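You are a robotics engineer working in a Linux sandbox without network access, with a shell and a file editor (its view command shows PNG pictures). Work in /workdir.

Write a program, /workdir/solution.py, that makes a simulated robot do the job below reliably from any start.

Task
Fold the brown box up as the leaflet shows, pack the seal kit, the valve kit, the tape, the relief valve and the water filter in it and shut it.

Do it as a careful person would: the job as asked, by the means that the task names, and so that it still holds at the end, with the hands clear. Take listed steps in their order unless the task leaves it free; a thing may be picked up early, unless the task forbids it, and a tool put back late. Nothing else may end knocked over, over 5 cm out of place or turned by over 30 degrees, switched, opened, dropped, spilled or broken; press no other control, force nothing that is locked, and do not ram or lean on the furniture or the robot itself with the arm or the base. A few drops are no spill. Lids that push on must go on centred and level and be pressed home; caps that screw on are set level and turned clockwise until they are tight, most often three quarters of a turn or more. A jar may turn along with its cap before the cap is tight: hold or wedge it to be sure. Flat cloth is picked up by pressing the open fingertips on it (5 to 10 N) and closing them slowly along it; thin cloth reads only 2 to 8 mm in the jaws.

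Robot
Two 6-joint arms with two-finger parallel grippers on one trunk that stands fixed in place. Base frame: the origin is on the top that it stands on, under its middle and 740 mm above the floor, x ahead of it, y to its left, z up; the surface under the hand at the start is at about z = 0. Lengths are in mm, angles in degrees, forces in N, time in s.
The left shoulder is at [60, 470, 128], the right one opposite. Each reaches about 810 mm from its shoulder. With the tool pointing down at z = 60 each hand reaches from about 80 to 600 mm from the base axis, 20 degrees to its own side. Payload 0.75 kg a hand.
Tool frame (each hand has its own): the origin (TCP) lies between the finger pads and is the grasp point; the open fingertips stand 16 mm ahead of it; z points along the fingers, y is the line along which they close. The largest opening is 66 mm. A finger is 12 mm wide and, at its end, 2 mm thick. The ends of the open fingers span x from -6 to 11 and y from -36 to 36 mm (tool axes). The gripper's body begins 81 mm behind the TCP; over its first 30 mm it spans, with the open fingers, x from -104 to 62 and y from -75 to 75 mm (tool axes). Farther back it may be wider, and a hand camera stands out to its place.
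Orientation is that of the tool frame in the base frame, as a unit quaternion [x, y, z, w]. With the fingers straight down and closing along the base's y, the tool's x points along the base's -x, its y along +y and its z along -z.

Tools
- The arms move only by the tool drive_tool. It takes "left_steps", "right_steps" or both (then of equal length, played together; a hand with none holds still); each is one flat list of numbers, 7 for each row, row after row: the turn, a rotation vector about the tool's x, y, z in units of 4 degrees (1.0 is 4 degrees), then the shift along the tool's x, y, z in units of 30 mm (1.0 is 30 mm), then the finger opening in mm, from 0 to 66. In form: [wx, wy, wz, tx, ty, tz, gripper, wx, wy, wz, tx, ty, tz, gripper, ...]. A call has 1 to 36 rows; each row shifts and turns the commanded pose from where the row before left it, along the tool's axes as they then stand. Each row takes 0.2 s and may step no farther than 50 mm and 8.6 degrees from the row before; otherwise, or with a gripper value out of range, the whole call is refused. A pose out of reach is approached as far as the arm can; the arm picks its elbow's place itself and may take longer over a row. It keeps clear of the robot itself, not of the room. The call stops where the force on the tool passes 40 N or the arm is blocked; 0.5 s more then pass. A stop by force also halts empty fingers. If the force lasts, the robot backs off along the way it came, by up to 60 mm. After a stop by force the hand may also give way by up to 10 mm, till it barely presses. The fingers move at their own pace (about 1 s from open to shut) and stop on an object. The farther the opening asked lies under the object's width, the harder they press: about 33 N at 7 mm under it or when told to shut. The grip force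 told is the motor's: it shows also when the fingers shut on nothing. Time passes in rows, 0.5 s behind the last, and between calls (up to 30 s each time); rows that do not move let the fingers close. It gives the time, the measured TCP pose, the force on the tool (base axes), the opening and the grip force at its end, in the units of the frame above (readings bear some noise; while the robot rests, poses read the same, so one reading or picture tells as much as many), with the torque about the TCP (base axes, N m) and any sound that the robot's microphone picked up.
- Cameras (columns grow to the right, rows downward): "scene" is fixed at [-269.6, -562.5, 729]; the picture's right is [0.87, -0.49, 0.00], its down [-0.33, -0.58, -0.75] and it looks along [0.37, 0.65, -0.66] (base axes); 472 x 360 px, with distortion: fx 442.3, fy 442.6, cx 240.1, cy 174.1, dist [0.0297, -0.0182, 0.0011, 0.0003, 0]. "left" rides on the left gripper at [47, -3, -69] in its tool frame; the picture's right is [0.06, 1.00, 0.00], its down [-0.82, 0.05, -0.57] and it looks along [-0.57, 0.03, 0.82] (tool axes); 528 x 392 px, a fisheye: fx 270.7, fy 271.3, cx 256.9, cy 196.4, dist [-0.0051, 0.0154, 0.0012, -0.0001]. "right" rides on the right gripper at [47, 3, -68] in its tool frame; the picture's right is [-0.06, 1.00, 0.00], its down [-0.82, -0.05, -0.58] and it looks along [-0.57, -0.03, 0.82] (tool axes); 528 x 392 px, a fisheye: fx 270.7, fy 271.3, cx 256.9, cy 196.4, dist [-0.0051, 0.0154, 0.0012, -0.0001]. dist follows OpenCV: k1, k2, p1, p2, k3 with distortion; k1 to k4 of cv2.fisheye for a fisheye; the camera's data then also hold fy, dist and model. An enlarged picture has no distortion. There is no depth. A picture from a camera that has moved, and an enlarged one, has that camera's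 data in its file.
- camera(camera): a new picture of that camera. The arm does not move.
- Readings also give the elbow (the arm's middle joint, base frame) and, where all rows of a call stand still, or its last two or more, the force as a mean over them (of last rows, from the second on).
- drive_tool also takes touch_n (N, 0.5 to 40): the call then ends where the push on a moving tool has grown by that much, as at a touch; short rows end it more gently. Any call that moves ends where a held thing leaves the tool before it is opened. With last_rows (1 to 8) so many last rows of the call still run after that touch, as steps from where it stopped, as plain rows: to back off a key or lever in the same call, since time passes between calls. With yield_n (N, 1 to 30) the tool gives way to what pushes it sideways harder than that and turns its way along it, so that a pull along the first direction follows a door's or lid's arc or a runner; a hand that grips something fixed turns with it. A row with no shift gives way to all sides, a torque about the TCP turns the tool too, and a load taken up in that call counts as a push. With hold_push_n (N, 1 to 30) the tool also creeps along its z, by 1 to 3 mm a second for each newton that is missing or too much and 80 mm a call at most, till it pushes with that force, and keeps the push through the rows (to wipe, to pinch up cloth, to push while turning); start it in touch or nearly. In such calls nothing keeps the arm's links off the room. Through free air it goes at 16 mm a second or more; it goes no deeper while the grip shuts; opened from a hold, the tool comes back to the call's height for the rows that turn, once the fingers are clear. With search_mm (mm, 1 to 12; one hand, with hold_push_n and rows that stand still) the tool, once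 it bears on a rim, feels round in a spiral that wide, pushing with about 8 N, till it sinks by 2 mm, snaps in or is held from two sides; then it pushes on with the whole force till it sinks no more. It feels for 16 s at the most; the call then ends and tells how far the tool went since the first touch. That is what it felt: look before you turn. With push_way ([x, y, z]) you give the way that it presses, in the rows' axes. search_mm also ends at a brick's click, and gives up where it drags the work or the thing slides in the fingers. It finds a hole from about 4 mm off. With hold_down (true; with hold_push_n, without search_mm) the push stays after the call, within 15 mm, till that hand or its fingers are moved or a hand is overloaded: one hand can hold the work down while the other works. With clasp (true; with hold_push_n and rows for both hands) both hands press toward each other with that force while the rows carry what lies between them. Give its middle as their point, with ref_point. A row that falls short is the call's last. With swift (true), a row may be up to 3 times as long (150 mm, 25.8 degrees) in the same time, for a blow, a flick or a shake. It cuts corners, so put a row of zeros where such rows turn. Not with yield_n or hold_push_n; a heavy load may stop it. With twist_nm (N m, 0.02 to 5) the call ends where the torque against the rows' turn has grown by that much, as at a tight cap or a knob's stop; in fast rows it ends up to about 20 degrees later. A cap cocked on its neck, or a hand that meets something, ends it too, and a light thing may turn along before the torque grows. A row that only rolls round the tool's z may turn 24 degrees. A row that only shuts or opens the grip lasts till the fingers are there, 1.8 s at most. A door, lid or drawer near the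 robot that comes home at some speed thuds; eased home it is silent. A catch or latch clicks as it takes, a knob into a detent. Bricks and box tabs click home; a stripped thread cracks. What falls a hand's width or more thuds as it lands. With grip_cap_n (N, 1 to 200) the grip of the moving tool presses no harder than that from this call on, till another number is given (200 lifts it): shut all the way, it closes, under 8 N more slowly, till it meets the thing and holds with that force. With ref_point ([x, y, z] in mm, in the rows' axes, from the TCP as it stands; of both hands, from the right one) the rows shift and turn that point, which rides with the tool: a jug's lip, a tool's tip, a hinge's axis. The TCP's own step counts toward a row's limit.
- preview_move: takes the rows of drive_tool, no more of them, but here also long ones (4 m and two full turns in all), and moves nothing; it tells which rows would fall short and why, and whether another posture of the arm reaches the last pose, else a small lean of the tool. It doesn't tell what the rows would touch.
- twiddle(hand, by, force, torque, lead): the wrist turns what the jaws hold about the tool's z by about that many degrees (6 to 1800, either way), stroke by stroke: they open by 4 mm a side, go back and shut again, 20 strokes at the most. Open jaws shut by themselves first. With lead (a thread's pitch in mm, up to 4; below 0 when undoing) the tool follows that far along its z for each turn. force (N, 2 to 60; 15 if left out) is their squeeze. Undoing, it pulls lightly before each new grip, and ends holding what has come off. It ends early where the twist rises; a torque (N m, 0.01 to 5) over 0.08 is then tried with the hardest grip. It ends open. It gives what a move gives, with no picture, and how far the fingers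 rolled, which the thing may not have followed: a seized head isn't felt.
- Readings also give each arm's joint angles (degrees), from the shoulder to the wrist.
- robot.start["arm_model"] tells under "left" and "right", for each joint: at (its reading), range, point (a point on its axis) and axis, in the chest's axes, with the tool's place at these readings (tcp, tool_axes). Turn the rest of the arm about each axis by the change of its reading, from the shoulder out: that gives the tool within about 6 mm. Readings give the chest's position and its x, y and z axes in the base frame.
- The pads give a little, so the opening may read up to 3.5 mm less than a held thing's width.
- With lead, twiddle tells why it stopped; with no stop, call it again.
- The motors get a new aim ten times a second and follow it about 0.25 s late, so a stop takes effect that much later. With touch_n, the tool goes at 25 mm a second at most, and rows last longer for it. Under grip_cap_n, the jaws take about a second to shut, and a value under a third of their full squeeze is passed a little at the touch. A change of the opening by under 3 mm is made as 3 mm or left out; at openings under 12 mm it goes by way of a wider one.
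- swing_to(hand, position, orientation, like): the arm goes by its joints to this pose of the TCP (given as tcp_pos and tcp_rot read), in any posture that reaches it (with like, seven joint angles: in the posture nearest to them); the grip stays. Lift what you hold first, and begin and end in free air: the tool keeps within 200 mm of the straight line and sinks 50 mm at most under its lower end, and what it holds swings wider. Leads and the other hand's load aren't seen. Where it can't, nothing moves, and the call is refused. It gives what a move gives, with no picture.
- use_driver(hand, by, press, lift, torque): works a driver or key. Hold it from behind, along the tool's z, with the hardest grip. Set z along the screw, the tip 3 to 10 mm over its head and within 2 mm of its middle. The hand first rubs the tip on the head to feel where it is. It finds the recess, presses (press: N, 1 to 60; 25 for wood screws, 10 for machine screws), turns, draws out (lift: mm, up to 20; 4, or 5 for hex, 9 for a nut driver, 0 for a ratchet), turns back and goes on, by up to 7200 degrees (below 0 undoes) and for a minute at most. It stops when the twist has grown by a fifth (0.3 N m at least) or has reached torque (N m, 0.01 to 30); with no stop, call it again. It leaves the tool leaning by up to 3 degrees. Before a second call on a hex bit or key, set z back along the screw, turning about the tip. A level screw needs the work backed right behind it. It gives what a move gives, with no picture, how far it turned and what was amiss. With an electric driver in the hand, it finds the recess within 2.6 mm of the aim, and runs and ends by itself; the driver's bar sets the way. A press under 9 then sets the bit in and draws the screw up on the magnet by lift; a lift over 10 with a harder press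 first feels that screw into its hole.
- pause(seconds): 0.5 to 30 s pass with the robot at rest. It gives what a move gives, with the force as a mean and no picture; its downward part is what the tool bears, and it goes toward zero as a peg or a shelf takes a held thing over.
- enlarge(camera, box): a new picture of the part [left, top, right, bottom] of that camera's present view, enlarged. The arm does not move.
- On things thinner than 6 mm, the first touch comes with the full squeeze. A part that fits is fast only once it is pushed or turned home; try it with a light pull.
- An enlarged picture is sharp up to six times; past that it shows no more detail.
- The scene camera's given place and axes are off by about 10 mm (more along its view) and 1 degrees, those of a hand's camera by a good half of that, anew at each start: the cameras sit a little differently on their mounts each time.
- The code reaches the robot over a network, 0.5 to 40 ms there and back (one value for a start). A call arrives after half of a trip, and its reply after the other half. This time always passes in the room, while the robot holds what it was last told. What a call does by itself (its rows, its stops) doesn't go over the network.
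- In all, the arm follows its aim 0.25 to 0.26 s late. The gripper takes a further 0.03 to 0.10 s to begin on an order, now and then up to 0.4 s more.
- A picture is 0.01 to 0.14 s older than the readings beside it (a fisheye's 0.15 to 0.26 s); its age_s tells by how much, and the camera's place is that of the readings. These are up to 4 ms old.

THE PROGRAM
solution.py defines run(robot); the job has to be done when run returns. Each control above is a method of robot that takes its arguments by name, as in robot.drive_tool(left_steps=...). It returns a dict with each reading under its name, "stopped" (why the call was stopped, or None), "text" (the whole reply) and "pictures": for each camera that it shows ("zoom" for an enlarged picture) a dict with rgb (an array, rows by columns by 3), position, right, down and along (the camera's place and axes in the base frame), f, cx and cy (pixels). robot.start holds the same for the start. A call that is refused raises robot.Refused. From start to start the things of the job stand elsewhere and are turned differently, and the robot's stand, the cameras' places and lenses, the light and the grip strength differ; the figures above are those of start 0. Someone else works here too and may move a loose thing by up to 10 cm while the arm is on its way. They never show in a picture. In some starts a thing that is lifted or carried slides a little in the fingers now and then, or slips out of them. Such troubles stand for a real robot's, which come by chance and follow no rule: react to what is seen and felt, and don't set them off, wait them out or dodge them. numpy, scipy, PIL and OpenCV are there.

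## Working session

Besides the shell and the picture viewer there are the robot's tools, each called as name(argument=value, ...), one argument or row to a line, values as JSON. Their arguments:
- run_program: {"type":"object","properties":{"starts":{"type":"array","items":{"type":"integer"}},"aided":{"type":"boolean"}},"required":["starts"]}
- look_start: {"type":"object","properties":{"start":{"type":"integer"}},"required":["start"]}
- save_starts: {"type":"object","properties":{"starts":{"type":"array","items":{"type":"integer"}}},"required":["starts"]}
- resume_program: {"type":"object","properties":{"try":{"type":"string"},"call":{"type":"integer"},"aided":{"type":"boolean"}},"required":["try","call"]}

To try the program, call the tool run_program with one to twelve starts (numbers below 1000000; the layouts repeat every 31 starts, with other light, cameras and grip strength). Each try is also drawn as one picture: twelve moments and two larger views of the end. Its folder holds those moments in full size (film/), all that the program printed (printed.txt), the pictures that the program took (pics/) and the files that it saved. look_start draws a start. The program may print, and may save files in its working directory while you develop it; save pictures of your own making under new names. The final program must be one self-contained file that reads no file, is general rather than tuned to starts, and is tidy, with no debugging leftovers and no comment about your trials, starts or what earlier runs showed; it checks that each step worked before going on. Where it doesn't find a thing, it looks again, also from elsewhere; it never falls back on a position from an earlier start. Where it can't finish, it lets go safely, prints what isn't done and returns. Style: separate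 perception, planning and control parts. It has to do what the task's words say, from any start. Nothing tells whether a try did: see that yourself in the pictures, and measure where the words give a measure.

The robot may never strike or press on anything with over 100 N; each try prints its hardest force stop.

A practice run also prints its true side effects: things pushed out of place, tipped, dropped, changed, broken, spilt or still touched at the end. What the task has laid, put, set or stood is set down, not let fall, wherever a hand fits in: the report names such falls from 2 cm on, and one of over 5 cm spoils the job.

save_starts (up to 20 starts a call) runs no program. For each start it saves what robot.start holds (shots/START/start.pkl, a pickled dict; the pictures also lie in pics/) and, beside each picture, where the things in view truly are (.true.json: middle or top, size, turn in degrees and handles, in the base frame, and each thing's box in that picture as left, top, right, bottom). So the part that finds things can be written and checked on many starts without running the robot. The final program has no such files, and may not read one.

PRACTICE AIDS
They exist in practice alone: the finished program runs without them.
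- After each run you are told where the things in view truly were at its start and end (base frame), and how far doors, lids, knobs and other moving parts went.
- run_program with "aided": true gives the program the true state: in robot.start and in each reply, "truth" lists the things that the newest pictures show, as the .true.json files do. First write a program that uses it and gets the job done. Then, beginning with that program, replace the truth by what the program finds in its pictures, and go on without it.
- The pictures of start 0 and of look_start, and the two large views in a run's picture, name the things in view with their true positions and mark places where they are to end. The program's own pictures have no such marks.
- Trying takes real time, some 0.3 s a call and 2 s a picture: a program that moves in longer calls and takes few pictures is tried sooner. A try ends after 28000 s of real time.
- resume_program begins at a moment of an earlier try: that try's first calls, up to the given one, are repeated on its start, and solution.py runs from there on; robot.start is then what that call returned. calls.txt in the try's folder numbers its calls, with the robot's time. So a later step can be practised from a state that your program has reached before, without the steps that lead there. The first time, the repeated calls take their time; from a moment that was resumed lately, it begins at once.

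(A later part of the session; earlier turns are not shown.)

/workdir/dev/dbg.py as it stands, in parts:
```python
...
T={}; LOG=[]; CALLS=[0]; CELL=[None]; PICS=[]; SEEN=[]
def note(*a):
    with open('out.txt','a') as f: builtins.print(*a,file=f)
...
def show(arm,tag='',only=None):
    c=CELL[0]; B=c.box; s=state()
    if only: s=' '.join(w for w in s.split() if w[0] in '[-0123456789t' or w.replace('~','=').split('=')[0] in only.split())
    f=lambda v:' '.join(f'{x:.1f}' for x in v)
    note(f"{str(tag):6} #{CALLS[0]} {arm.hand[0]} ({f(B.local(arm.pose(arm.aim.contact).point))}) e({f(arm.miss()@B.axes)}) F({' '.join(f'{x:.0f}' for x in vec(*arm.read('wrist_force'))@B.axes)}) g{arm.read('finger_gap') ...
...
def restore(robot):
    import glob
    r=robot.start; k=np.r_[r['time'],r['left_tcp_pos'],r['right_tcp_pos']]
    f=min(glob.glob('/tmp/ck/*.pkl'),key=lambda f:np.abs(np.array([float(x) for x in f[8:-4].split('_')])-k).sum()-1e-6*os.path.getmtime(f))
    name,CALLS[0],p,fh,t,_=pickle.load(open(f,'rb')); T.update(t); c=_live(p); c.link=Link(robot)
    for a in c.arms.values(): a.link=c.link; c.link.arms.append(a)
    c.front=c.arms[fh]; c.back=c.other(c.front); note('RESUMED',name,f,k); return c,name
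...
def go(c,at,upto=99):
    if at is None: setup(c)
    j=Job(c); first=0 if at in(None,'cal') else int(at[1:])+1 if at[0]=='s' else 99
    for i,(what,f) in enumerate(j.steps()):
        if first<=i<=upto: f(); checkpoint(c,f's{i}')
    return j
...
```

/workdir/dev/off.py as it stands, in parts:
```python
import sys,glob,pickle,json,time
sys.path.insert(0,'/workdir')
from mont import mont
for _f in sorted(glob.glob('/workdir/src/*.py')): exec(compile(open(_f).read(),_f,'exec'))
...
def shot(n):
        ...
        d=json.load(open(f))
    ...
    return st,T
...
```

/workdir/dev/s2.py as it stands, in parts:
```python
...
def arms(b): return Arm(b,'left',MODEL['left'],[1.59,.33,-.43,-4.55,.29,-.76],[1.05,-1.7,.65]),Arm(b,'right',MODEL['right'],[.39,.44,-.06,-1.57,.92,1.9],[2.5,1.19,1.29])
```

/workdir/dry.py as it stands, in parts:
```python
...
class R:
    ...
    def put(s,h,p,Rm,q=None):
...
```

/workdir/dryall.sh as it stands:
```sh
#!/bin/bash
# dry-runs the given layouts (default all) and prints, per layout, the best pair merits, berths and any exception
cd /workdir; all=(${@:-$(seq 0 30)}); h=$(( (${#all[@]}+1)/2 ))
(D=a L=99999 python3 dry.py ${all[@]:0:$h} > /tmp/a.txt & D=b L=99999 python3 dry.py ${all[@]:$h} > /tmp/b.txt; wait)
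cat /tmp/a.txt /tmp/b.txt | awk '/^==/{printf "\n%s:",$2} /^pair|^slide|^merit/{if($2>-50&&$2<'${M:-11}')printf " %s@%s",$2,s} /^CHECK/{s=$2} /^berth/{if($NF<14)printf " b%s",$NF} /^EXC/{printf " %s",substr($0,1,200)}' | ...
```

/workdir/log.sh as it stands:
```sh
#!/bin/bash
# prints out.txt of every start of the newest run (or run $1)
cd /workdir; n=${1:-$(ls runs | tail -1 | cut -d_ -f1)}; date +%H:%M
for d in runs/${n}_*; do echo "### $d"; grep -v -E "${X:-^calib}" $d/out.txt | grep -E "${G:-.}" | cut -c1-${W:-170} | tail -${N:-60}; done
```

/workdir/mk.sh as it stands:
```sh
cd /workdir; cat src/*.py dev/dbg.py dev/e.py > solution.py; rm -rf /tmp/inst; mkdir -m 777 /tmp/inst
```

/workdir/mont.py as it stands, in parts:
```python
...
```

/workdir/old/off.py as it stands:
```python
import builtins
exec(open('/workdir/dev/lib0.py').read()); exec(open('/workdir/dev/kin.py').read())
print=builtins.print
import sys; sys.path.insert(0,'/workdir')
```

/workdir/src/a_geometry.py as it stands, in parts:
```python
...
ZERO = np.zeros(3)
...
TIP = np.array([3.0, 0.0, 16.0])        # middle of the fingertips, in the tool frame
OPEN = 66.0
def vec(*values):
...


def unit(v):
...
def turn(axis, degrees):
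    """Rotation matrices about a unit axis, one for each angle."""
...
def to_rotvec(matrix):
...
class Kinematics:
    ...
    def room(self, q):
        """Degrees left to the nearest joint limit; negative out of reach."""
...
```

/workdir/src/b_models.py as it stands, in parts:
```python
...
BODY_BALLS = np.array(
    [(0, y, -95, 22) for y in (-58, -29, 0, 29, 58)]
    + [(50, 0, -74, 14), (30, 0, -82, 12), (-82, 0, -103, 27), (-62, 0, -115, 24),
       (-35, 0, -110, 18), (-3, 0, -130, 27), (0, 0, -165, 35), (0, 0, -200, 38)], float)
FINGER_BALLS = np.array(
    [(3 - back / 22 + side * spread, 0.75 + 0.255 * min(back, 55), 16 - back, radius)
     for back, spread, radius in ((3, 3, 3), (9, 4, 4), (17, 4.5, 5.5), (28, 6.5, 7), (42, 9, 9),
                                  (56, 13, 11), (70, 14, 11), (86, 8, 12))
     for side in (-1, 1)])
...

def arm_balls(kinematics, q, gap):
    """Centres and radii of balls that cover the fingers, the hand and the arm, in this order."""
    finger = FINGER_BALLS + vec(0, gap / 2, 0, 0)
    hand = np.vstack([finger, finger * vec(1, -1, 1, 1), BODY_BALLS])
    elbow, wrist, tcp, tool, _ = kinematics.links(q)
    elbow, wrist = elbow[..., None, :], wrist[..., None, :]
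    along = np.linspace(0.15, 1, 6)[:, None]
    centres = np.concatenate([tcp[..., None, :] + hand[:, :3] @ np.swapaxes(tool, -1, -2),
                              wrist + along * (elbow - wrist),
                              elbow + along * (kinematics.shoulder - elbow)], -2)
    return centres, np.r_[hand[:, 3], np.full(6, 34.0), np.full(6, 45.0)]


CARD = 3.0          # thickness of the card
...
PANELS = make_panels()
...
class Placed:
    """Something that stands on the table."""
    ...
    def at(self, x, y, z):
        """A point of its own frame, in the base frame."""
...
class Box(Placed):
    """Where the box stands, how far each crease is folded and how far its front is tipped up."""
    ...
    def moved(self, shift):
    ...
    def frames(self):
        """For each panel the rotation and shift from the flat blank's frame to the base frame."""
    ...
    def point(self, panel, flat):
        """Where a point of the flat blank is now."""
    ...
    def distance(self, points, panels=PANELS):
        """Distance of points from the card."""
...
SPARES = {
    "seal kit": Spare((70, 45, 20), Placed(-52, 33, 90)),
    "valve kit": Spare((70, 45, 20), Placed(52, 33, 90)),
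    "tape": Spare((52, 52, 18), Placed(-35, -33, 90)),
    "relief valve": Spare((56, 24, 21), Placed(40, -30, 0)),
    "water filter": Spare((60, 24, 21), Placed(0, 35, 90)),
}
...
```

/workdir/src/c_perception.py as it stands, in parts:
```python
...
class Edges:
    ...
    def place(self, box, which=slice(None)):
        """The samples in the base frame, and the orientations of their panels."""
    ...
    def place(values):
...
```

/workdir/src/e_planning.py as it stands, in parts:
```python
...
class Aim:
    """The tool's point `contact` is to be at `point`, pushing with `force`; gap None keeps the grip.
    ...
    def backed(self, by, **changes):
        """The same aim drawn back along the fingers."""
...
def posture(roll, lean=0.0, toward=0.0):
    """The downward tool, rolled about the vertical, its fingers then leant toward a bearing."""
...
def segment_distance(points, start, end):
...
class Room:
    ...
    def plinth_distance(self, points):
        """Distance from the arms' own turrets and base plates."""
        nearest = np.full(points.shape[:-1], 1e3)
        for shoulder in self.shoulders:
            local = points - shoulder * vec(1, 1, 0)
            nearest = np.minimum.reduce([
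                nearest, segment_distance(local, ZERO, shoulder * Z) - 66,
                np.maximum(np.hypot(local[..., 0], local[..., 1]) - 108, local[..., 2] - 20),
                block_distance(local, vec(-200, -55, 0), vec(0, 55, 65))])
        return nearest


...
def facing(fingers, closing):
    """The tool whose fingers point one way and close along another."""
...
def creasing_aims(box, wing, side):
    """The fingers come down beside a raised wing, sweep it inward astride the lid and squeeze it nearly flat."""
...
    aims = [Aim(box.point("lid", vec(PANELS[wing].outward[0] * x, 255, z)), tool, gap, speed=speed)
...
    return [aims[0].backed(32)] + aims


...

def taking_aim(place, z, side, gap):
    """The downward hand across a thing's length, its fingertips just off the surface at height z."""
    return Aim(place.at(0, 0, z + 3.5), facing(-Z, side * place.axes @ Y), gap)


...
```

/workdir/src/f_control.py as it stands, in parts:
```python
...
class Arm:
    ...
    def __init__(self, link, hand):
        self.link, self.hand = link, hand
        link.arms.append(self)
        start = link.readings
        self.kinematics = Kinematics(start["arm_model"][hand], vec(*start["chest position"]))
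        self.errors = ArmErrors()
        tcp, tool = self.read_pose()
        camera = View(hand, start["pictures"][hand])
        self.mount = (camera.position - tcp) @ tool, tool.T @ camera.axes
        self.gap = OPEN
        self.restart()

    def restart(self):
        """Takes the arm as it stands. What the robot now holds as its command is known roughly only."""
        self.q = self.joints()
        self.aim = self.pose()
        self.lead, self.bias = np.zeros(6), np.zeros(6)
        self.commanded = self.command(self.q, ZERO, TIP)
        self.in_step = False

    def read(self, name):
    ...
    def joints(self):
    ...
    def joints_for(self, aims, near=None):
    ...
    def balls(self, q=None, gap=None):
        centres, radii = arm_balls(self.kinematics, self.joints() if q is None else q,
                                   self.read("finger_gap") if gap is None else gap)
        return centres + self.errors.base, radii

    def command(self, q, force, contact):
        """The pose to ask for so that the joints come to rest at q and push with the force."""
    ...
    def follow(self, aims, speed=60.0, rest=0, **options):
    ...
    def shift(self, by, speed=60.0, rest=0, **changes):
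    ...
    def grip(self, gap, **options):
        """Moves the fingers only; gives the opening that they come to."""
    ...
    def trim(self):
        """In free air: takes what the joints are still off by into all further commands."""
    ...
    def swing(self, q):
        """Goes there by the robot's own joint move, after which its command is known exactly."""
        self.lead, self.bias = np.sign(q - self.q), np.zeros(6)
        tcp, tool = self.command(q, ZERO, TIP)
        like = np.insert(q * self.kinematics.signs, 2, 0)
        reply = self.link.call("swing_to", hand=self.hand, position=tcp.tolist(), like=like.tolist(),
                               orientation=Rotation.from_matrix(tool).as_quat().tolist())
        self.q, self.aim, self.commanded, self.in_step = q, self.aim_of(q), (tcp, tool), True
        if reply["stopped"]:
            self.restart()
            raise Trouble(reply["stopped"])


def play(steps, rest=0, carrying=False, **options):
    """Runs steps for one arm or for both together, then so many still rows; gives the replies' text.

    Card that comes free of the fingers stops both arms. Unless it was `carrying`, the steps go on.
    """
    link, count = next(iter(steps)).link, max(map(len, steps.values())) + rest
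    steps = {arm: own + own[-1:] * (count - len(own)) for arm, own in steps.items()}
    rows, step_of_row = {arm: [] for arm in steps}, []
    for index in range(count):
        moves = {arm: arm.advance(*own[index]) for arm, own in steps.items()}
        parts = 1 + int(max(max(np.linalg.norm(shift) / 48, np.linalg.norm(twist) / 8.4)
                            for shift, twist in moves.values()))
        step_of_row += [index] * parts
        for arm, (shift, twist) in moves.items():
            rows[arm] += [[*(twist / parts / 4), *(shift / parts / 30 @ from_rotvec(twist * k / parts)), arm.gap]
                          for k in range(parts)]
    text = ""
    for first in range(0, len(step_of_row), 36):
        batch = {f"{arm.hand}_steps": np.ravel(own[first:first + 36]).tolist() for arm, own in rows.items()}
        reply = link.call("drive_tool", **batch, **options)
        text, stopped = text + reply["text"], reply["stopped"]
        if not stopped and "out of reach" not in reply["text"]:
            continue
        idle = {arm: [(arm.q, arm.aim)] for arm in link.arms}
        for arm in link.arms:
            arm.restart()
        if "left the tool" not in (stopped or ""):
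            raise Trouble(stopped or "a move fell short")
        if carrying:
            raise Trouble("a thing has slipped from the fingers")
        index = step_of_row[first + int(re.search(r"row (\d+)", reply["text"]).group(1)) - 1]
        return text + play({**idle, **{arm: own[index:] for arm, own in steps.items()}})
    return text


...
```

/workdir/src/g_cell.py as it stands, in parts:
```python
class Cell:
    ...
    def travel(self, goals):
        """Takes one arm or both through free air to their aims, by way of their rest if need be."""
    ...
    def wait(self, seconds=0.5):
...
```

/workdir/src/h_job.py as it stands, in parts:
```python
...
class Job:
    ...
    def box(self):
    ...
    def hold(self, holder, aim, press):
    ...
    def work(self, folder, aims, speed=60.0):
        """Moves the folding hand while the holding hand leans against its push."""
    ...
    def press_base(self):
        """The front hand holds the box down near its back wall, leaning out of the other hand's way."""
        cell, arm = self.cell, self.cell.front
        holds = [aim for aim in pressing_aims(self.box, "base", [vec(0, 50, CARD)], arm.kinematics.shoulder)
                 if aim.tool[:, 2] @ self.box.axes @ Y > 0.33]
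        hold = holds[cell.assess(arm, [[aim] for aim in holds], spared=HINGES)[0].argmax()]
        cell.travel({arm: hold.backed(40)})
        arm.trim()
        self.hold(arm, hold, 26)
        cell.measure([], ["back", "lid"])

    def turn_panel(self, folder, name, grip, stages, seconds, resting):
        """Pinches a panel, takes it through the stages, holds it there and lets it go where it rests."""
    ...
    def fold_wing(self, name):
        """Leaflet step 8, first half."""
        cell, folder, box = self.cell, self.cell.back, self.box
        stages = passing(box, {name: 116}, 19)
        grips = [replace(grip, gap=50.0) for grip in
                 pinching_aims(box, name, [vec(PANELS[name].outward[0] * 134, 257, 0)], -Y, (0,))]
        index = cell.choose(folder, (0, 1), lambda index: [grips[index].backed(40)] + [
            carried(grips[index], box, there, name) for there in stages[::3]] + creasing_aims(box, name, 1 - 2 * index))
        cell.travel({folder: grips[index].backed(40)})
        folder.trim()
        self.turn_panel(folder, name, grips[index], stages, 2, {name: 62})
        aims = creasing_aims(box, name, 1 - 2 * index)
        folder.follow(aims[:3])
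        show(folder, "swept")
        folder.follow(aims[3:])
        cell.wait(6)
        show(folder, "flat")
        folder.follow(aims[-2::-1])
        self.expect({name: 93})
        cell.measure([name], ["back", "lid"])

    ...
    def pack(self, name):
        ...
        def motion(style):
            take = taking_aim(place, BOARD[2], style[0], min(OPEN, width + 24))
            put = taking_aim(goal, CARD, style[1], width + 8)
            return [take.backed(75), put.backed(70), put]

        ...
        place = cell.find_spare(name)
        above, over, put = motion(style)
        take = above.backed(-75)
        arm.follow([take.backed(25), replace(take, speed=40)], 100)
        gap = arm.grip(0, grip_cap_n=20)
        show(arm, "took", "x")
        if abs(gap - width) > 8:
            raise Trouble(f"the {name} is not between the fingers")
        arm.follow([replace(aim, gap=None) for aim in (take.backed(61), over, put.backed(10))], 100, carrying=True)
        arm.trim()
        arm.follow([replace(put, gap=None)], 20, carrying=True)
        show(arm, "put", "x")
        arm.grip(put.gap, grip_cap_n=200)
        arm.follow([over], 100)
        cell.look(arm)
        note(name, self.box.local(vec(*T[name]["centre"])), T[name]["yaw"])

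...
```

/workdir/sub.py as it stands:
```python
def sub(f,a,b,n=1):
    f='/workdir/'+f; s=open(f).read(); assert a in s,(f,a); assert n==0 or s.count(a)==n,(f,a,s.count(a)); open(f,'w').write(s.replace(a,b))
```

View /tmp/m.png

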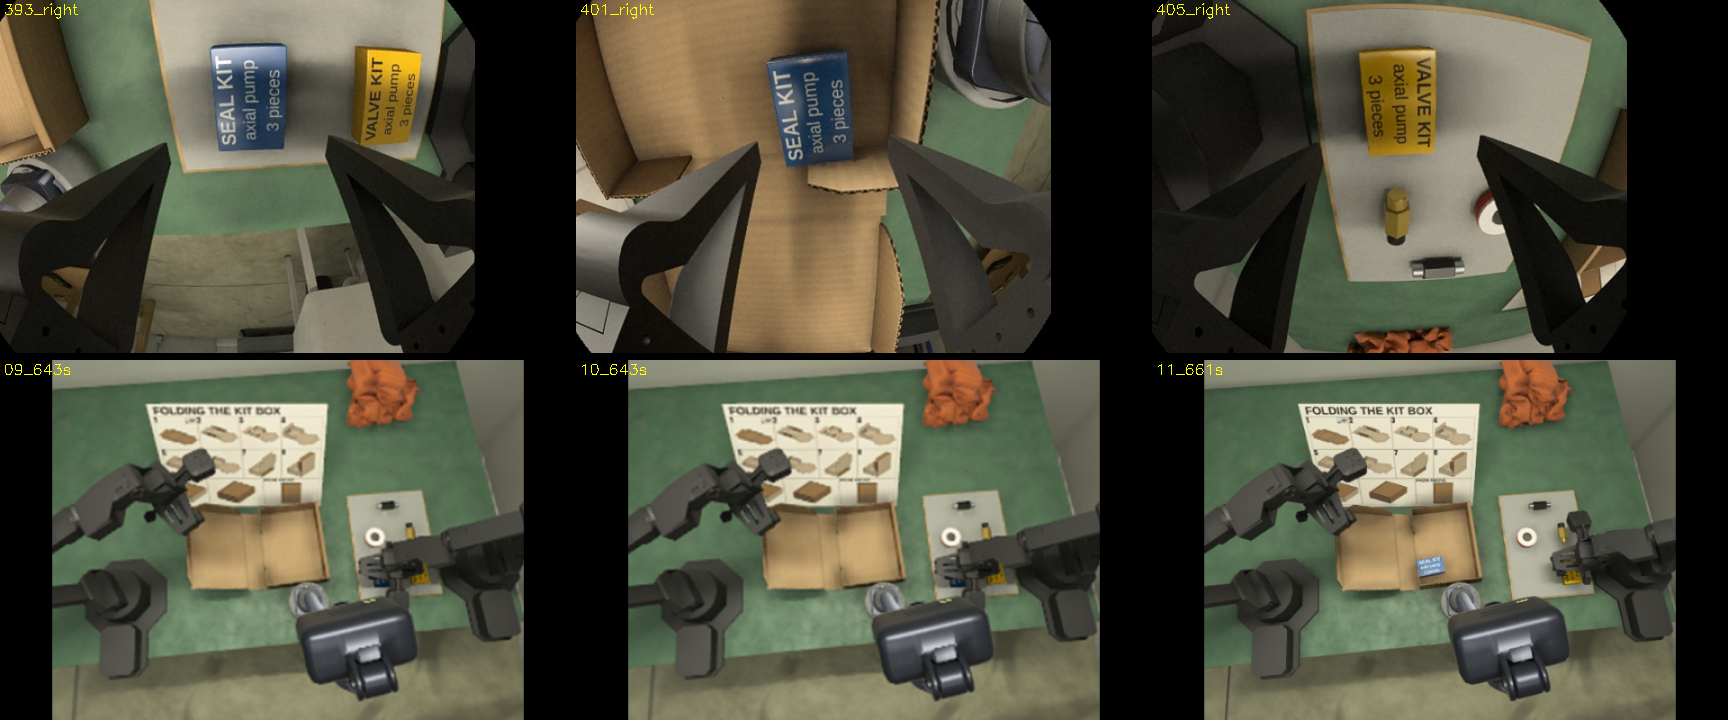

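```bash
cd /workdir; cat > dev/e.py <<'E'
def exp(c,at):
    a=c.arms['right']; sh=a.kinematics.shoulder*vec(1,1,0)
    for side in (1,-1):
        a.swing(a.joints_for([Aim(sh+vec(0,220,120),facing(-Z,side*Y))])[0])
        for gap in (66,):
          for rad,tan in ((0,0),(6,0),(12,0),(0,20),(0,-20),(0,35),(0,-35)):
            out=[]
            for r in (140,150,160,170,180):
                tool=turn(X,-rad)@turn(Y,tan)@facing(-Z,side*Y); aim=Aim(sh+vec(0,r,15.5),tool)
                p,Rm=a.commanded; rows=[]
                for t in (aim.backed(75),aim):
                    rows+=[*(to_rotvec(Rm.T@t.tool)/4),*((t.tcp-p)@Rm/30),gap]; p,Rm=t.tcp,t.tool
                txt=c.link.robot.preview_move(right_steps=rows)['text']
                m=re.findall(r'short by ([\d.]+)',txt); out.append(m[-1] if m else '.')
                if (side,rad,tan,r)==(1,0,0,160): note(txt)
            note(side,rad,tan,*out)
E
./mk.sh; python3 - <<'E'
exec(open('/workdir/dev/off.py').read())
import numpy as np
o=[]
for n in range(31):
    st,tr=shot(n)
    if 'valve kit' in tr:
        c=tr['valve kit']['centre']; o.append(int(min(np.hypot(c[0]-60,c[1]+470),np.hypot(c[0]-60,c[1]-470))))
print(sorted(o))
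E
```

```text
[169, 172, 179, 179, 183, 184, 186, 189, 199, 208, 209, 210, 210, 210, 212, 216, 218, 219, 220, 220, 222, 222, 228, 233, 236, 238, 238, 241, 244, 247, 247]
```

run_program(
  starts=[4],
  aided=true,
)

```text
start 4: the program ran to its end; ended at 6 s after 72 calls; force stops 0; side effects: none; picture: runs/048_start4/film.png
truly, at the start (base frame, mm): brown box middle [56.0, 180.0, 2.0], turned 6.0 degrees; seal kit middle [27.0, -151.0, 22.0], turned 3.0 degrees; brown box inside top [56.0, 182.0, 3.0], turned 6.0 degrees; valve kit middle [36.0, -251.0, 22.0], turned 8.0 degrees; tape middle [126.0, -142.0, 21.0], turned -85.0 degrees; relief valve middle [141.0, -241.0, 23.0], turned -85.0 degrees; water filter middle [221.0, -183.0, 23.0], turned 5.0 degrees; brown box right lid wing middle [154.0, 407.0, 2.0], turned to 0.0 degrees (shut 90.0, open 0.0); orange t-shirt middle [616.0, -284.0, 46.0], its own corners (two of the hem, then the upper outer ends) [[518.0, -241.0, 2.0], [550.0, -260.0, 1.0], [520.0, -324.0, 30.0], [520.0, -309.0, 4.0]], the middle of its top edge [675.0, -305.0, 79.0], 12% lying open; brown box right back ear middle [176.0, 302.0, 2.0], turned to 0.0 degrees (shut 90.0, open 0.0); spares board middle [116.0, -193.0, 6.0], turned -85.0 degrees; brown box right side middle [188.0, 195.0, 2.0], turned to 0.0 degrees (shut 90.0, open 0.0); box leaflet middle [450.0, 85.0, 133.0], turned -98.0 degrees; brown box lid middle [33.0, 390.0, 2.0], turned to 0.0 degrees (shut 90.0, open 0.0)
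truly, at the end (base frame, mm): brown box middle [56.0, 180.0, 2.0], turned 6.0 degrees; seal kit middle [27.0, -151.0, 22.0], turned 3.0 degrees; brown box inside top [56.0, 182.0, 3.0], turned 6.0 degrees; valve kit middle [36.0, -251.0, 22.0], turned 8.0 degrees; tape middle [126.0, -142.0, 21.0], turned -85.0 degrees; relief valve middle [141.0, -241.0, 23.0], turned -85.0 degrees; water filter middle [221.0, -183.0, 23.0], turned 5.0 degrees; spares board middle [116.0, -193.0, 6.0], turned -85.0 degrees; brown box inner wall middle [74.0, 14.0, 2.0], turned to -0.0 degrees (shut 90.0, open 0.0); brown box wall top middle [71.0, 43.0, 2.0], turned to -0.0 degrees (shut 90.0, open 0.0); brown box right lid wing middle [154.0, 407.0, 2.0], turned to 0.0 degrees (shut 90.0, open 0.0); brown box right back ear middle [176.0, 302.0, 2.0], turned to 0.0 degrees (shut 90.0, open 0.0); brown box front wall middle [67.0, 73.0, 2.0], turned to -0.0 degrees (shut 90.0, open 0.0); mat middle [195.0, -230.0, -205.0], turned -180.0 degrees; brown box left front ear middle [-65.0, 59.0, 2.0], turned to -0.0 degrees (shut 90.0, open 0.0); brown box right front ear middle [200.0, 88.0, 2.0], turned to -0.0 degrees (shut 90.0, open 0.0)
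truly, parts that move: brown box right lid wing turns from 90 (shut) to 0 (open) degrees: 0 at the start, 0 to 0 on the way, 0 at the end; brown box right back ear turns from 90 (shut) to 0 (open) degrees: 0 at the start, 0 to 0 on the way, 0 at the end; brown box right side turns from 90 (shut) to 0 (open) degrees: 0 at the start, 0 to 0 on the way, 0 at the end; brown box lid turns from 90 (shut) to 0 (open) degrees: 0 at the start, 0 to 0 on the way, 0 at the end; brown box inner wall turns from 90 (shut) to 0 (open) degrees: -0 at the start, -0 to -0 on the way, -0 at the end; brown box wall top turns from 90 (shut) to 0 (open) degrees: -0 at the start, -0 to -0 on the way, -0 at the end; brown box front wall turns from 90 (shut) to 0 (open) degrees: -0 at the start, -0 to -0 on the way, -0 at the end; brown box left front ear turns from 90 (shut) to 0 (open) degrees: -0 at the start, -0 to -0 on the way, -0 at the end
```

```bash
cd /workdir && W=400 ./log.sh
```

```text
14:15
### runs/048_start4
right hand would fall short: row 2 (row 2: the arm would meet the robot's body; short by 39.0 mm and 0.0 degrees; no clear posture reaches the last pose from here; it does with the tool turned by [-15.0, 0.0, 0.0] degrees about the base axes)
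1 0 0 76.0 60.0 39.0 11.0 .
1 6 0 63.0 39.0 16.0 . .
1 12 0 42.0 21.0 . . .
1 0 20 63.0 46.0 28.0 . .
1 0 -20 7.0 66.0 43.0 16.0 .
1 0 35 69.0 43.0 11.0 . .
1 0 -35 10.0 69.0 47.0 16.0 .
-1 0 0 76.0 61.0 39.0 8.0 .
-1 6 0 63.0 40.0 18.0 . .
-1 12 0 42.0 21.0 . . .
-1 0 20 64.0 48.0 31.0 5.0 .
-1 0 -20 7.0 66.0 43.0 20.0 .
-1 0 35 69.0 46.0 13.0 . .
-1 0 -35 10.0 69.0 48.0 17.0 .
real 18 cpu 1 [56 180 6] 
```

```bash
cd /workdir && cat > dev/e.py <<'E'
def exp(c,at):
    j=go(c,at)
E
python3 - <<'E'
from sub import sub
sub('src/f_control.py','''    def restart(self):
        """Takes the arm as it stands. What the robot now holds as its command is known roughly only."""
''','''    def restart(self, tool=None):
        """Takes the arm as it stands. A stop leaves the robot commanding about that place, and the same `tool`."""
''')
sub('src/f_control.py','''        self.commanded = self.command(self.q, ZERO, TIP)
        self.in_step = False
''','''        tcp, standing = self.command(self.q, ZERO, TIP)
        self.commanded = tcp, standing if tool is None else tool
        self.in_step = False
''')
sub('src/f_control.py','''np.sign(q - self.q), np.zeros(6)''','''np.sign(q - self.joints()), np.zeros(6)''')
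sub('src/f_control.py','''    rows, step_of_row = {arm: [] for arm in steps}, []
''','''    rows, step_of_row, tools = {arm: [] for arm in steps}, [], []
''')
sub('src/f_control.py','''        step_of_row += [index] * parts
''','''        step_of_row += [index] * parts
        tools.append({arm: arm.commanded[1] for arm in link.arms})
''')
sub('src/f_control.py','''        for arm in link.arms:
            arm.restart()
''','''        row = re.search(r"stopped in row (\\d+)", reply["text"])
        index = step_of_row[:first + (int(row.group(1)) if row else 36)][-1]
        for arm in link.arms:
            arm.restart(tools[index][arm])
''')
sub('src/f_control.py','''        index = step_of_row[first + int(re.search(r"row (\\d+)", reply["text"]).group(1)) - 1]
''','')
sub('src/e_planning.py','''                nearest, segment_distance(local, ZERO, shoulder * Z) - 66,
''','''                nearest, segment_distance(local, ZERO, shoulder * Z) - 66, np.linalg.norm(points - shoulder, axis=-1) - 86,
''')
sub('src/e_planning.py','''    tool = box.frames["lid"][0] @ facing(turn(Z, -8 * PANELS[wing].outward[0]) @ -Y, side * Z)
    aims = [Aim(box.point("lid", vec(PANELS[wing].outward[0] * x, 255, z)), tool, gap, speed=speed)
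            for x, z, gap, speed in ((150, 5, 44, 60), (108, 5, 44, 40), (97, 12, 34, 20), (88, 9, 22, 20), (82, 5, 13, 20))]
''','''    out = PANELS[wing].outward[0]
    tool = box.frames["lid"][0] @ facing(turn(Z, -8 * out) @ -Y, side * Z)
    aims = [Aim(box.point("lid", vec(out * x, 255, z)), tool, gap, -push * out * box.axes @ X, speed=speed)
            for x, z, gap, push, speed in ((150, 7, 44, 0, 60), (125, 7, 44, 0, 60), (92, 8, 44, 4, 20),
                                           (91, 7, 22, 3, 20), (90, 4, 8, 2, 20))]
''')
sub('src/h_job.py','''self.turn_panel(folder, name, grips[index], stages, 2, {name: 62})''','''self.turn_panel(folder, name, grips[index], stages, 4, {name: 65})''')
sub('src/h_job.py','''        folder.follow(aims[:3])
        show(folder, "swept")
        folder.follow(aims[3:])
        cell.wait(6)
        show(folder, "flat")
        folder.follow(aims[-2::-1])
''','''        self.work(folder, aims[:4])
        show(folder, "swept")
        self.work(folder, aims[4:])
        cell.wait(6)
        show(folder, f"flat {folder.read('finger_gap')} {folder.read('finger_force')}")
        folder.grip(22)
        self.work(folder, [aim.moved(ZERO) for aim in aims[3::-1]])
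''')
sub('src/h_job.py','''[vec(0, 50, CARD)], arm''','''[vec(0, 60, CARD)], arm''')
sub('src/h_job.py','''        self.hold(arm, hold, 26)
''','''        self.hold(arm, hold, 31)
''')
sub('src/b_models.py','''Placed(-52, 33, 90)''','''Placed(-53, 29, 90)''')
sub('src/b_models.py','''Placed(52, 33, 90)''','''Placed(53, 29, 90)''')
sub('src/b_models.py','''Placed(-35, -33, 90)''','''Placed(-8, -35, 90)''')
sub('src/b_models.py','''Placed(40, -30, 0)''','''Placed(57, -32, 0)''')
sub('src/b_models.py','''Placed(0, 35, 90)''','''Placed(0, 36, 90)''')
sub('src/e_planning.py','''def taking_aim(place, z, side, gap):
    """The downward hand across a thing's length, its fingertips just off the surface at height z."""
    return Aim(place.at(0, 0, z + 3.5), facing(-Z, side * place.axes @ Y), gap)
''','''def taking_aim(place, z, side, gap, shoulder):
    """The hand across a thing's length, its fingertips just off the surface at height z.

    Close to its own shoulder the hand leans away from it.
    """
    away = (place.at(0, 0, 0) - shoulder) * vec(1, 1, 0)
    lean = np.clip((184 - np.linalg.norm(away)) / 1.6, 0, 14)
    tool = turn(np.cross(Z, unit(away)), lean) @ facing(-Z, side * place.axes @ Y)
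    return Aim(place.at(0, 0, z + max(4.0, 1 + abs(tool[2, 1]) * gap / 2)), tool, gap)
''')
sub('src/h_job.py','''style[0], min(OPEN, width + 24))''','''style[0], min(OPEN, width + 20), arm.kinematics.shoulder)''')
sub('src/h_job.py','''style[1], width + 8)''','''style[1], width + 8, arm.kinematics.shoulder)''')
sub('src/h_job.py','''(take.backed(61), over, put.backed(10))], 100, carrying=True)
        arm.trim()
''','''(take.backed(61), over, put.backed(62))], 100, carrying=True)
        arm.trim()
        arm.follow([replace(put.backed(12), gap=None)], carrying=True)
        show(arm, "low", "x")
        arm.trim()
''')
E
./mk.sh; M=8 ./dryall.sh 17 2
```

```text
17: b3 -1.9@s11 -1.7@s12 7.0@s15 7.4@s17
2: -1.9@s11 -1.8@s12 7.5@s14 7.4@s15 7.6@s17
```

resume_program(
  try="045_start17",
  call=260,
  aided=true,
)

```text
start 17: the program ran to its end; ended at 653 s after 92 calls; force stops 0; side effects: kit seals is still touched; picture: runs/049_start17/film.png
truly, at the start (base frame, mm): brown box middle [73.0, 154.0, 2.0], turned 4.0 degrees; seal kit middle [59.0, -198.0, 22.0], turned -3.0 degrees; brown box inside top [73.0, 156.0, 3.0], turned 4.0 degrees; valve kit middle [58.0, -298.0, 22.0], turned 2.0 degrees; tape middle [159.0, -199.0, 21.0], turned -91.0 degrees; relief valve middle [163.0, -299.0, 23.0], turned -91.0 degrees; water filter middle [248.0, -250.0, 23.0], turned -1.0 degrees; spares board middle [143.0, -249.0, 6.0], turned -91.0 degrees; brown box right lid wing middle [181.0, 376.0, 2.0], turned to 0.0 degrees (shut 90.0, open 0.0); box leaflet middle [385.0, 135.0, 133.0], turned -95.0 degrees; brown box right back ear middle [198.0, 270.0, 2.0], turned to 0.0 degrees (shut 90.0, open 0.0); orange t-shirt middle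 [617.0, -284.0, 46.0], its own corners (two of the hem, then the upper outer ends) [[518.0, -241.0, 2.0], [550.0, -259.0, 1.0], [520.0, -323.0, 30.0], [520.0, -309.0, 4.0]], the middle of its top edge [675.0, -305.0, 79.0], 12% lying open; brown box lid middle [59.0, 365.0, 2.0], turned to 0.0 degrees (shut 90.0, open 0.0); brown box right side middle [206.0, 163.0, 2.0], turned to 0.0 degrees (shut 90.0, open 0.0)
truly, at the end (base frame, mm): brown box middle [157.0, 30.0, 2.0], turned 4.0 degrees; seal kit middle [78.0, -77.0, 85.0], turned -41.0 degrees; brown box inside top [157.0, 31.0, 3.0], turned 4.0 degrees; valve kit middle [58.0, -298.0, 22.0], turned 2.0 degrees; tape middle [159.0, -199.0, 21.0], turned -91.0 degrees; water filter middle [248.0, -250.0, 23.0], turned -1.0 degrees; brown box wall top middle [163.0, -49.0, 55.0], turned to 79.7 degrees (shut 90.0, open 0.0); brown box front wall middle [163.0, -52.0, 28.0], turned to 89.6 degrees (shut 90.0, open 0.0); brown box inner wall middle [162.0, -45.0, 30.0], turned to 99.4 degrees (shut 90.0, open 0.0); brown box left side middle [50.0, 22.0, 28.0], turned to 89.5 degrees (shut 90.0, open 0.0); brown box lid flap middle [138.0, 272.0, 147.0], turned to 59.8 degrees (shut 90.0, open 0.0); brown box left back ear middle [74.0, 102.0, 28.0], turned to 89.9 degrees (shut 90.0, open 0.0); brown box right lid wing middle [244.0, 213.0, 96.0], turned to 92.5 degrees (shut 90.0, open 0.0); spares board middle [143.0, -249.0, 6.0], turned -91.0 degrees; brown box lid middle [142.0, 215.0, 78.0], turned to 4.8 degrees (shut 90.0, open 0.0); brown box right side middle [262.0, 38.0, 28.0], turned to 91.2 degrees (shut 90.0, open 0.0)
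truly, parts that move: brown box right lid wing turns from 90 (shut) to 0 (open) degrees: 0 at the start, 0 to 158.8 on the way, 92.5 at the end; brown box right back ear turns from 90 (shut) to 0 (open) degrees: 0 at the start, 0 to 90 on the way, 89.9 at the end; brown box lid turns from 90 (shut) to 0 (open) degrees: 0 at the start, -0.9 to 17.7 on the way, 4.8 at the end; brown box right side turns from 90 (shut) to 0 (open) degrees: 0 at the start, 0 to 91.3 on the way, 91.2 at the end; brown box wall top turns from 90 (shut) to 0 (open) degrees: 79.9 at the start, 79.6 to 80.5 on the way, 79.7 at the end; brown box inner wall turns from 90 (shut) to 0 (open) degrees: 99.2 at the start, 99.2 to 100.5 on the way, 99.4 at the end; brown box front wall turns from 90 (shut) to 0 (open) degrees: 89.6 at the start, 89.6 to 90.3 on the way, 89.6 at the end; brown box back wall turns from 90 (shut) to 0 (open) degrees: 0.1 at the start, -0.8 to 90.5 on the way, 33.3 at the end
```

```bash
cd /workdir && X='^(calib|pair|way|down|push|lift|over|grip|slide|merit|rocked|behind)' N=80 W=150 ./log.sh | tail -n +9
```

```text
CHECKPOINT s11 call 290 t 511.7 [157 28 4] back=37 lid=5 flap=1
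held   #295 l (-88.3 198.7 133.3) e(0.1 3.2 -3.7) F(-1 -5 -2) g2 [156 28 4] back=37 lid=3 flap=-7 lw=115
off    #298 l (-115.8 220.7 158.5) e(-0.1 1.5 -0.1) F(1 -2 -3) g30 [157 28 4] back=39 lid~3 flap=-2 lw=65
swept  #299 l (-91.1 210.1 119.3) e(0.9 1.4 -0.0) F(-6 -2 1) g44 [157 28 4] back=37 lid=4 flap=-2 lw=120
  ! ['stopped in row 2 (left hand): the held thing left the tool; the commanded pose is now the measured one']
flat 9.0 3.5 #302 l (-89.1 209.7 118.2) e(0.9 -1.7 1.9) F(-1 5 2) g9 [157 30 4] back=37 lid=6 flap=-1 lw=160
meas #308 t555 [-0.5  0.6  0. ] lw 91/92 back 38/36 lid 2/5
CHECKPOINT s12 call 309 t 556.3 [157 31 4] back=36 lid~5 flap~-1 lw=92
held   #317 l (86.2 199.8 133.6) e(-2.2 1.1 -1.3) F(3 -0 -0) g2 [157 33 4] back=36 lid=3 flap=-13 rw=114 lw~92
off    #320 l (115.7 222.2 156.9) e(-0.0 -0.9 1.3) F(-0 -1 -4) g30 [157 33 4] back=37 lid~3 flap=-2 rw=65 lw~92
swept  #321 l (92.5 211.3 118.7) e(0.5 0.1 1.9) F(8 0 -1) g44 [156 33 4] back=37 lid=3 flap=-2 rw=118 lw~92
flat 8.1 5.5 #323 l (90.9 215.0 115.2) e(0.9 1.2 1.5) F(2 1 2) g8 [156 33 4] back=37 lid=4 flap=-1 rw=158 lw~92
meas #329 t609 [-0.7  2.3 -0.2] rw 92/93 back 39/36 lid -1/4
CHECKPOINT s13 call 330 t 610.2 [156 34 5] back=36 lid~4 flap~-1 rw=93 lw~92
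held   #335 l (42.3 235.4 118.6) e(2.3 -4.1 -1.4) F(-2 11 5) g2 [156 33 4] back=23 lid=8 flap=110 rw=93 lw~92
off    #338 l (40.9 226.8 190.0) e(0.9 -4.9 0.5) F(-1 3 -2) g30 [156 33 4] back=33 lid~5 flap=60 rw~93 lw~92
meas #342 t635 [0.3 1.7 0.4] back 37/33 flap 61/60 lid 1/5
CHECKPOINT s14 call 345 t 641.6 [157 30 4] back=33 lid=5 flap=60 rw~92 lw~92
took   #351 r (-113.6 -225.6 14.8) e(0.8 0.9 -1.2) F(1 3 3) g44 [157 30 4]
  ! ["right hand out of reach, approached as far as the arm can: row 11 (row 11: the arm would meet the robot's body; short by 12.0 mm and 4.0 degrees
EXC play:1286 < follow:1227 < pack:1815 < go:2019 < exp:2046 < run:1985 <run_path>.Trouble: a move fell short
real 284 cpu 3 [157 30 4] back~33 lid=5 flap=60 rw=92 lw~92
```

```bash
cd /workdir && python3 - <<'E'
from sub import sub
sub('src/b_models.py','''def arm_balls(kinematics, q, gap):
    """Centres and radii of balls that cover the fingers, the hand and the arm, in this order."""
    finger = FINGER_BALLS + vec(0, gap / 2, 0, 0)
    hand = np.vstack([finger, finger * vec(1, -1, 1, 1), BODY_BALLS])
''','''def arm_balls(kinematics, q, gap, load=None):
    """Centres and radii of balls that cover the fingers, the hand, its load and the arm, in this order."""
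    finger = FINGER_BALLS + vec(0, gap / 2, 0, 0)
    held = [(x * (load.size[0] / 2 - 8), y * (load.size[1] / 2 - 8), 11, 10)
            for x in (-1, -0.5, 0, 0.5, 1) for y in (-1, 1)] if load else []
    hand = np.vstack([finger, finger * vec(1, -1, 1, 1), BODY_BALLS, *held])
''')
sub('src/f_control.py','''if gap is None else gap)
        return centres''','''if gap is None else gap, self.load)
        return centres''')
sub('src/f_control.py','''        self.gap = OPEN
        self.restart()''','''        self.gap, self.load = OPEN, None
        self.restart()''')
sub('src/f_control.py','''def play(steps, rest=0, carrying=False, **options):''','''def play(steps, rest=0, **options):''')
sub('src/f_control.py','''Unless it was `carrying`, the steps go on.''','''Unless that was a load, the steps go on.''')
sub('src/f_control.py','''        if carrying:
''','''        if any(arm.load for arm in steps):
''')
sub('src/h_job.py','''        arm.follow([replace(aim, gap=None) for aim in (take.backed(61), over, put.backed(62))], 100, carrying=True)
        arm.trim()
        arm.follow([replace(put.backed(12), gap=None)], carrying=True)
''','''        arm.load = spare
        arm.shift(50 * Z, 100, gap=None)
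        cell.travel({arm: replace(over, gap=None)})
        arm.trim()
        arm.follow([replace(put.backed(12), gap=None)])
''')
sub('src/h_job.py','''        arm.follow([replace(put, gap=None)], 20, carrying=True)
''','''        arm.follow([replace(put, gap=None)], 20)
        arm.load = None
''')
sub('dev/dbg.py','''c.link.arms.append(a)''','''c.link.arms.append(a); a.load=None''')
E
cat > dev/e.py <<'E'
def exp(c,at):
    a=c.arms['right']; rnd=np.random.default_rng(0); c.room.box=Box(500,500,0)
    a.swing(a.joints_for([Aim(vec(200,-180,120),facing(-Z,X))])[0])
    for i in range(40):
        b=rnd.uniform(-90,10); z=rnd.choice([15,70,150]); d=turn(Z,b)@X
        tool=posture(rnd.uniform(-80,240),rnd.uniform(0,25),90)
        way=[Aim(d*230+z*Z,tool),Aim(d*20+z*Z,tool)]
        p,Rm=a.commanded; rows=[]
        for t in way:
            rows+=[*(to_rotvec(Rm.T@t.tool)/4),*((t.tcp-p)@Rm/30),66]; p,Rm=t.tcp,t.tool
        txt=c.link.robot.preview_move(right_steps=rows)['text']
        m=re.findall(r"row 2: the arm would meet the robot's body; short by ([\d.]+)",txt)
        if m:
            ce,ra=a.balls(a.joints_for([way[1].moved(d*float(m[-1]))])[0],66); f=c.room.distance(ce)-ra
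            T.setdefault('o',[]).append((int(f.argmin()),int(ce[f.argmin()][2]),int(f.min())))
    note(sorted(T.pop('o')))
E
./mk.sh
```

```text
(no output)
```

run_program(
  starts=[4],
  aided=true,
)

```text
start 4: the program ran to its end; ended at 3 s after 41 calls; force stops 0; side effects: none; picture: runs/050_start4/film.png
truly, at the start (base frame, mm): brown box middle [56.0, 180.0, 2.0], turned 6.0 degrees; seal kit middle [27.0, -151.0, 22.0], turned 3.0 degrees; brown box inside top [56.0, 182.0, 3.0], turned 6.0 degrees; valve kit middle [36.0, -251.0, 22.0], turned 8.0 degrees; tape middle [126.0, -142.0, 21.0], turned -85.0 degrees; relief valve middle [141.0, -241.0, 23.0], turned -85.0 degrees; water filter middle [221.0, -183.0, 23.0], turned 5.0 degrees; brown box right lid wing middle [154.0, 407.0, 2.0], turned to 0.0 degrees (shut 90.0, open 0.0); orange t-shirt middle [616.0, -284.0, 46.0], its own corners (two of the hem, then the upper outer ends) [[518.0, -241.0, 2.0], [550.0, -260.0, 1.0], [520.0, -324.0, 30.0], [520.0, -309.0, 4.0]], the middle of its top edge [675.0, -305.0, 79.0], 12% lying open; brown box right back ear middle [176.0, 302.0, 2.0], turned to 0.0 degrees (shut 90.0, open 0.0); spares board middle [116.0, -193.0, 6.0], turned -85.0 degrees; brown box right side middle [188.0, 195.0, 2.0], turned to 0.0 degrees (shut 90.0, open 0.0); box leaflet middle [450.0, 85.0, 133.0], turned -98.0 degrees; brown box lid middle [33.0, 390.0, 2.0], turned to 0.0 degrees (shut 90.0, open 0.0)
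truly, at the end (base frame, mm): brown box middle [56.0, 180.0, 2.0], turned 6.0 degrees; seal kit middle [27.0, -151.0, 22.0], turned 3.0 degrees; brown box inside top [56.0, 182.0, 3.0], turned 6.0 degrees; valve kit middle [36.0, -251.0, 22.0], turned 8.0 degrees; tape middle [126.0, -142.0, 21.0], turned -85.0 degrees; relief valve middle [141.0, -241.0, 23.0], turned -85.0 degrees; water filter middle [221.0, -183.0, 23.0], turned 5.0 degrees; spares board middle [116.0, -193.0, 6.0], turned -85.0 degrees; brown box inner wall middle [74.0, 14.0, 2.0], turned to -0.0 degrees (shut 90.0, open 0.0); brown box wall top middle [71.0, 43.0, 2.0], turned to -0.0 degrees (shut 90.0, open 0.0); brown box right front ear middle [200.0, 88.0, 2.0], turned to -0.0 degrees (shut 90.0, open 0.0); brown box front wall middle [67.0, 73.0, 2.0], turned to -0.0 degrees (shut 90.0, open 0.0); brown box right lid wing middle [154.0, 407.0, 2.0], turned to 0.0 degrees (shut 90.0, open 0.0); mat middle [195.0, -230.0, -205.0], turned -180.0 degrees; brown box right back ear middle [176.0, 302.0, 2.0], turned to 0.0 degrees (shut 90.0, open 0.0); box leaflet middle [450.0, 85.0, 133.0], turned -98.0 degrees
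truly, parts that move: brown box right lid wing turns from 90 (shut) to 0 (open) degrees: 0 at the start, 0 to 0 on the way, 0 at the end; brown box right back ear turns from 90 (shut) to 0 (open) degrees: 0 at the start, 0 to 0 on the way, 0 at the end; brown box right side turns from 90 (shut) to 0 (open) degrees: 0 at the start, 0 to 0 on the way, 0 at the end; brown box lid turns from 90 (shut) to 0 (open) degrees: 0 at the start, 0 to 0 on the way, 0 at the end; brown box inner wall turns from 90 (shut) to 0 (open) degrees: -0 at the start, -0 to -0 on the way, -0 at the end; brown box wall top turns from 90 (shut) to 0 (open) degrees: -0 at the start, -0 to -0 on the way, -0 at the end; brown box right front ear turns from 90 (shut) to 0 (open) degrees: -0 at the start, -0 to -0 on the way, -0 at the end; brown box front wall turns from 90 (shut) to 0 (open) degrees: -0 at the start, -0 to -0 on the way, -0 at the end
```

```bash
cd /workdir && W=900 ./log.sh
```

```text
14:25
### runs/050_start4
[(5, 93, 0), (7, 105, 2), (7, 181, -11), (9, 58, 2), (10, 136, -9), (10, 208, -13), (27, 61, 2), (27, 66, 0), (27, 125, -7), (36, 126, 1), (36, 182, -2), (36, 183, -5), (36, 264, -13), (36, 266, -13), (37, 107, -1), (37, 154, -15), (37, 159, -2), (37, 240, -22), (37, 240, -17)]
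real 14 cpu 1 [56 180 6] 
```

```bash
cd /workdir && cat > dev/e.py <<'E'
def exp(c,at):
    j=go(c,at)
E
./mk.sh; M=8 ./dryall.sh 17 2
```

```text
17: b3 -1.9@s11 -1.7@s12 7.0@s15 7.4@s17
2: -1.9@s11 -1.8@s12 7.5@s14 7.4@s15 7.6@s17
```

resume_program(
  try="045_start17",
  call=260,
  aided=true,
)

```text
start 17: the program ran to its end; ended at 818 s after 180 calls; force stops 0; side effects: kit box lid is still touched; picture: runs/051_start17/film.png
truly, at the start (base frame, mm): brown box middle [73.0, 154.0, 2.0], turned 4.0 degrees; seal kit middle [59.0, -198.0, 22.0], turned -3.0 degrees; brown box inside top [73.0, 156.0, 3.0], turned 4.0 degrees; valve kit middle [58.0, -298.0, 22.0], turned 2.0 degrees; tape middle [159.0, -199.0, 21.0], turned -91.0 degrees; relief valve middle [163.0, -299.0, 23.0], turned -91.0 degrees; water filter middle [248.0, -250.0, 23.0], turned -1.0 degrees; spares board middle [143.0, -249.0, 6.0], turned -91.0 degrees; brown box right lid wing middle [181.0, 376.0, 2.0], turned to 0.0 degrees (shut 90.0, open 0.0); box leaflet middle [385.0, 135.0, 133.0], turned -95.0 degrees; brown box right back ear middle [198.0, 270.0, 2.0], turned to 0.0 degrees (shut 90.0, open 0.0); orange t-shirt middle [617.0, -284.0, 46.0], its own corners (two of the hem, then the upper outer ends) [[518.0, -241.0, 2.0], [550.0, -259.0, 1.0], [520.0, -323.0, 30.0], [520.0, -309.0, 4.0]], the middle of its top edge [675.0, -305.0, 79.0], 12% lying open; brown box lid middle [59.0, 365.0, 2.0], turned to 0.0 degrees (shut 90.0, open 0.0); brown box right side middle [206.0, 163.0, 2.0], turned to 0.0 degrees (shut 90.0, open 0.0)
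truly, at the end (base frame, mm): brown box middle [166.0, -54.0, 2.0], turned 1.0 degrees; seal kit middle [113.0, -20.0, 13.0], turned -90.0 degrees; brown box inside top [166.0, -52.0, 3.0], turned 1.0 degrees; valve kit middle [220.0, -20.0, 13.0], turned -89.0 degrees; tape middle [162.0, -84.0, 12.0], turned -92.0 degrees; relief valve middle [227.0, -80.0, 14.0], turned -87.0 degrees; water filter middle [166.0, -8.0, 14.0], turned 1.0 degrees; brown box lid middle [165.0, 24.0, 131.0], turned to 9.6 degrees (shut 90.0, open 0.0); brown box wall top middle [167.0, -132.0, 55.0], turned to 79.8 degrees (shut 90.0, open 0.0); brown box inner wall middle [167.0, -129.0, 30.0], turned to 99.3 degrees (shut 90.0, open 0.0); brown box front wall middle [167.0, -136.0, 28.0], turned to 89.6 degrees (shut 90.0, open 0.0); brown box lid flap middle [166.0, -5.0, 215.0], turned to 63.4 degrees (shut 90.0, open 0.0); brown box left lid wing middle [65.0, 2.0, 132.0], turned to 94.8 degrees (shut 90.0, open 0.0); brown box right lid wing middle [266.0, 4.0, 132.0], turned to 93.0 degrees (shut 90.0, open 0.0); brown box back wall middle [165.0, 30.0, 28.0], turned to 86.2 degrees (shut 90.0, open 0.0); brown box right side middle [272.0, -53.0, 28.0], turned to 91.2 degrees (shut 90.0, open 0.0)
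truly, parts that move: brown box right lid wing turns from 90 (shut) to 0 (open) degrees: 0 at the start, 0 to 162 on the way, 93 at the end; brown box right back ear turns from 90 (shut) to 0 (open) degrees: 0 at the start, 0 to 90 on the way, 90 at the end; brown box lid turns from 90 (shut) to 0 (open) degrees: 0 at the start, -0.6 to 17.3 on the way, 9.6 at the end; brown box right side turns from 90 (shut) to 0 (open) degrees: 0 at the start, 0 to 91.3 on the way, 91.2 at the end; brown box wall top turns from 90 (shut) to 0 (open) degrees: 79.9 at the start, 79.6 to 80.6 on the way, 79.8 at the end; brown box inner wall turns from 90 (shut) to 0 (open) degrees: 99.2 at the start, 99.2 to 100.5 on the way, 99.3 at the end; brown box front wall turns from 90 (shut) to 0 (open) degrees: 89.6 at the start, 89.6 to 90.2 on the way, 89.6 at the end; brown box back wall turns from 90 (shut) to 0 (open) degrees: 0.1 at the start, -0.9 to 90.5 on the way, 86.2 at the end
```

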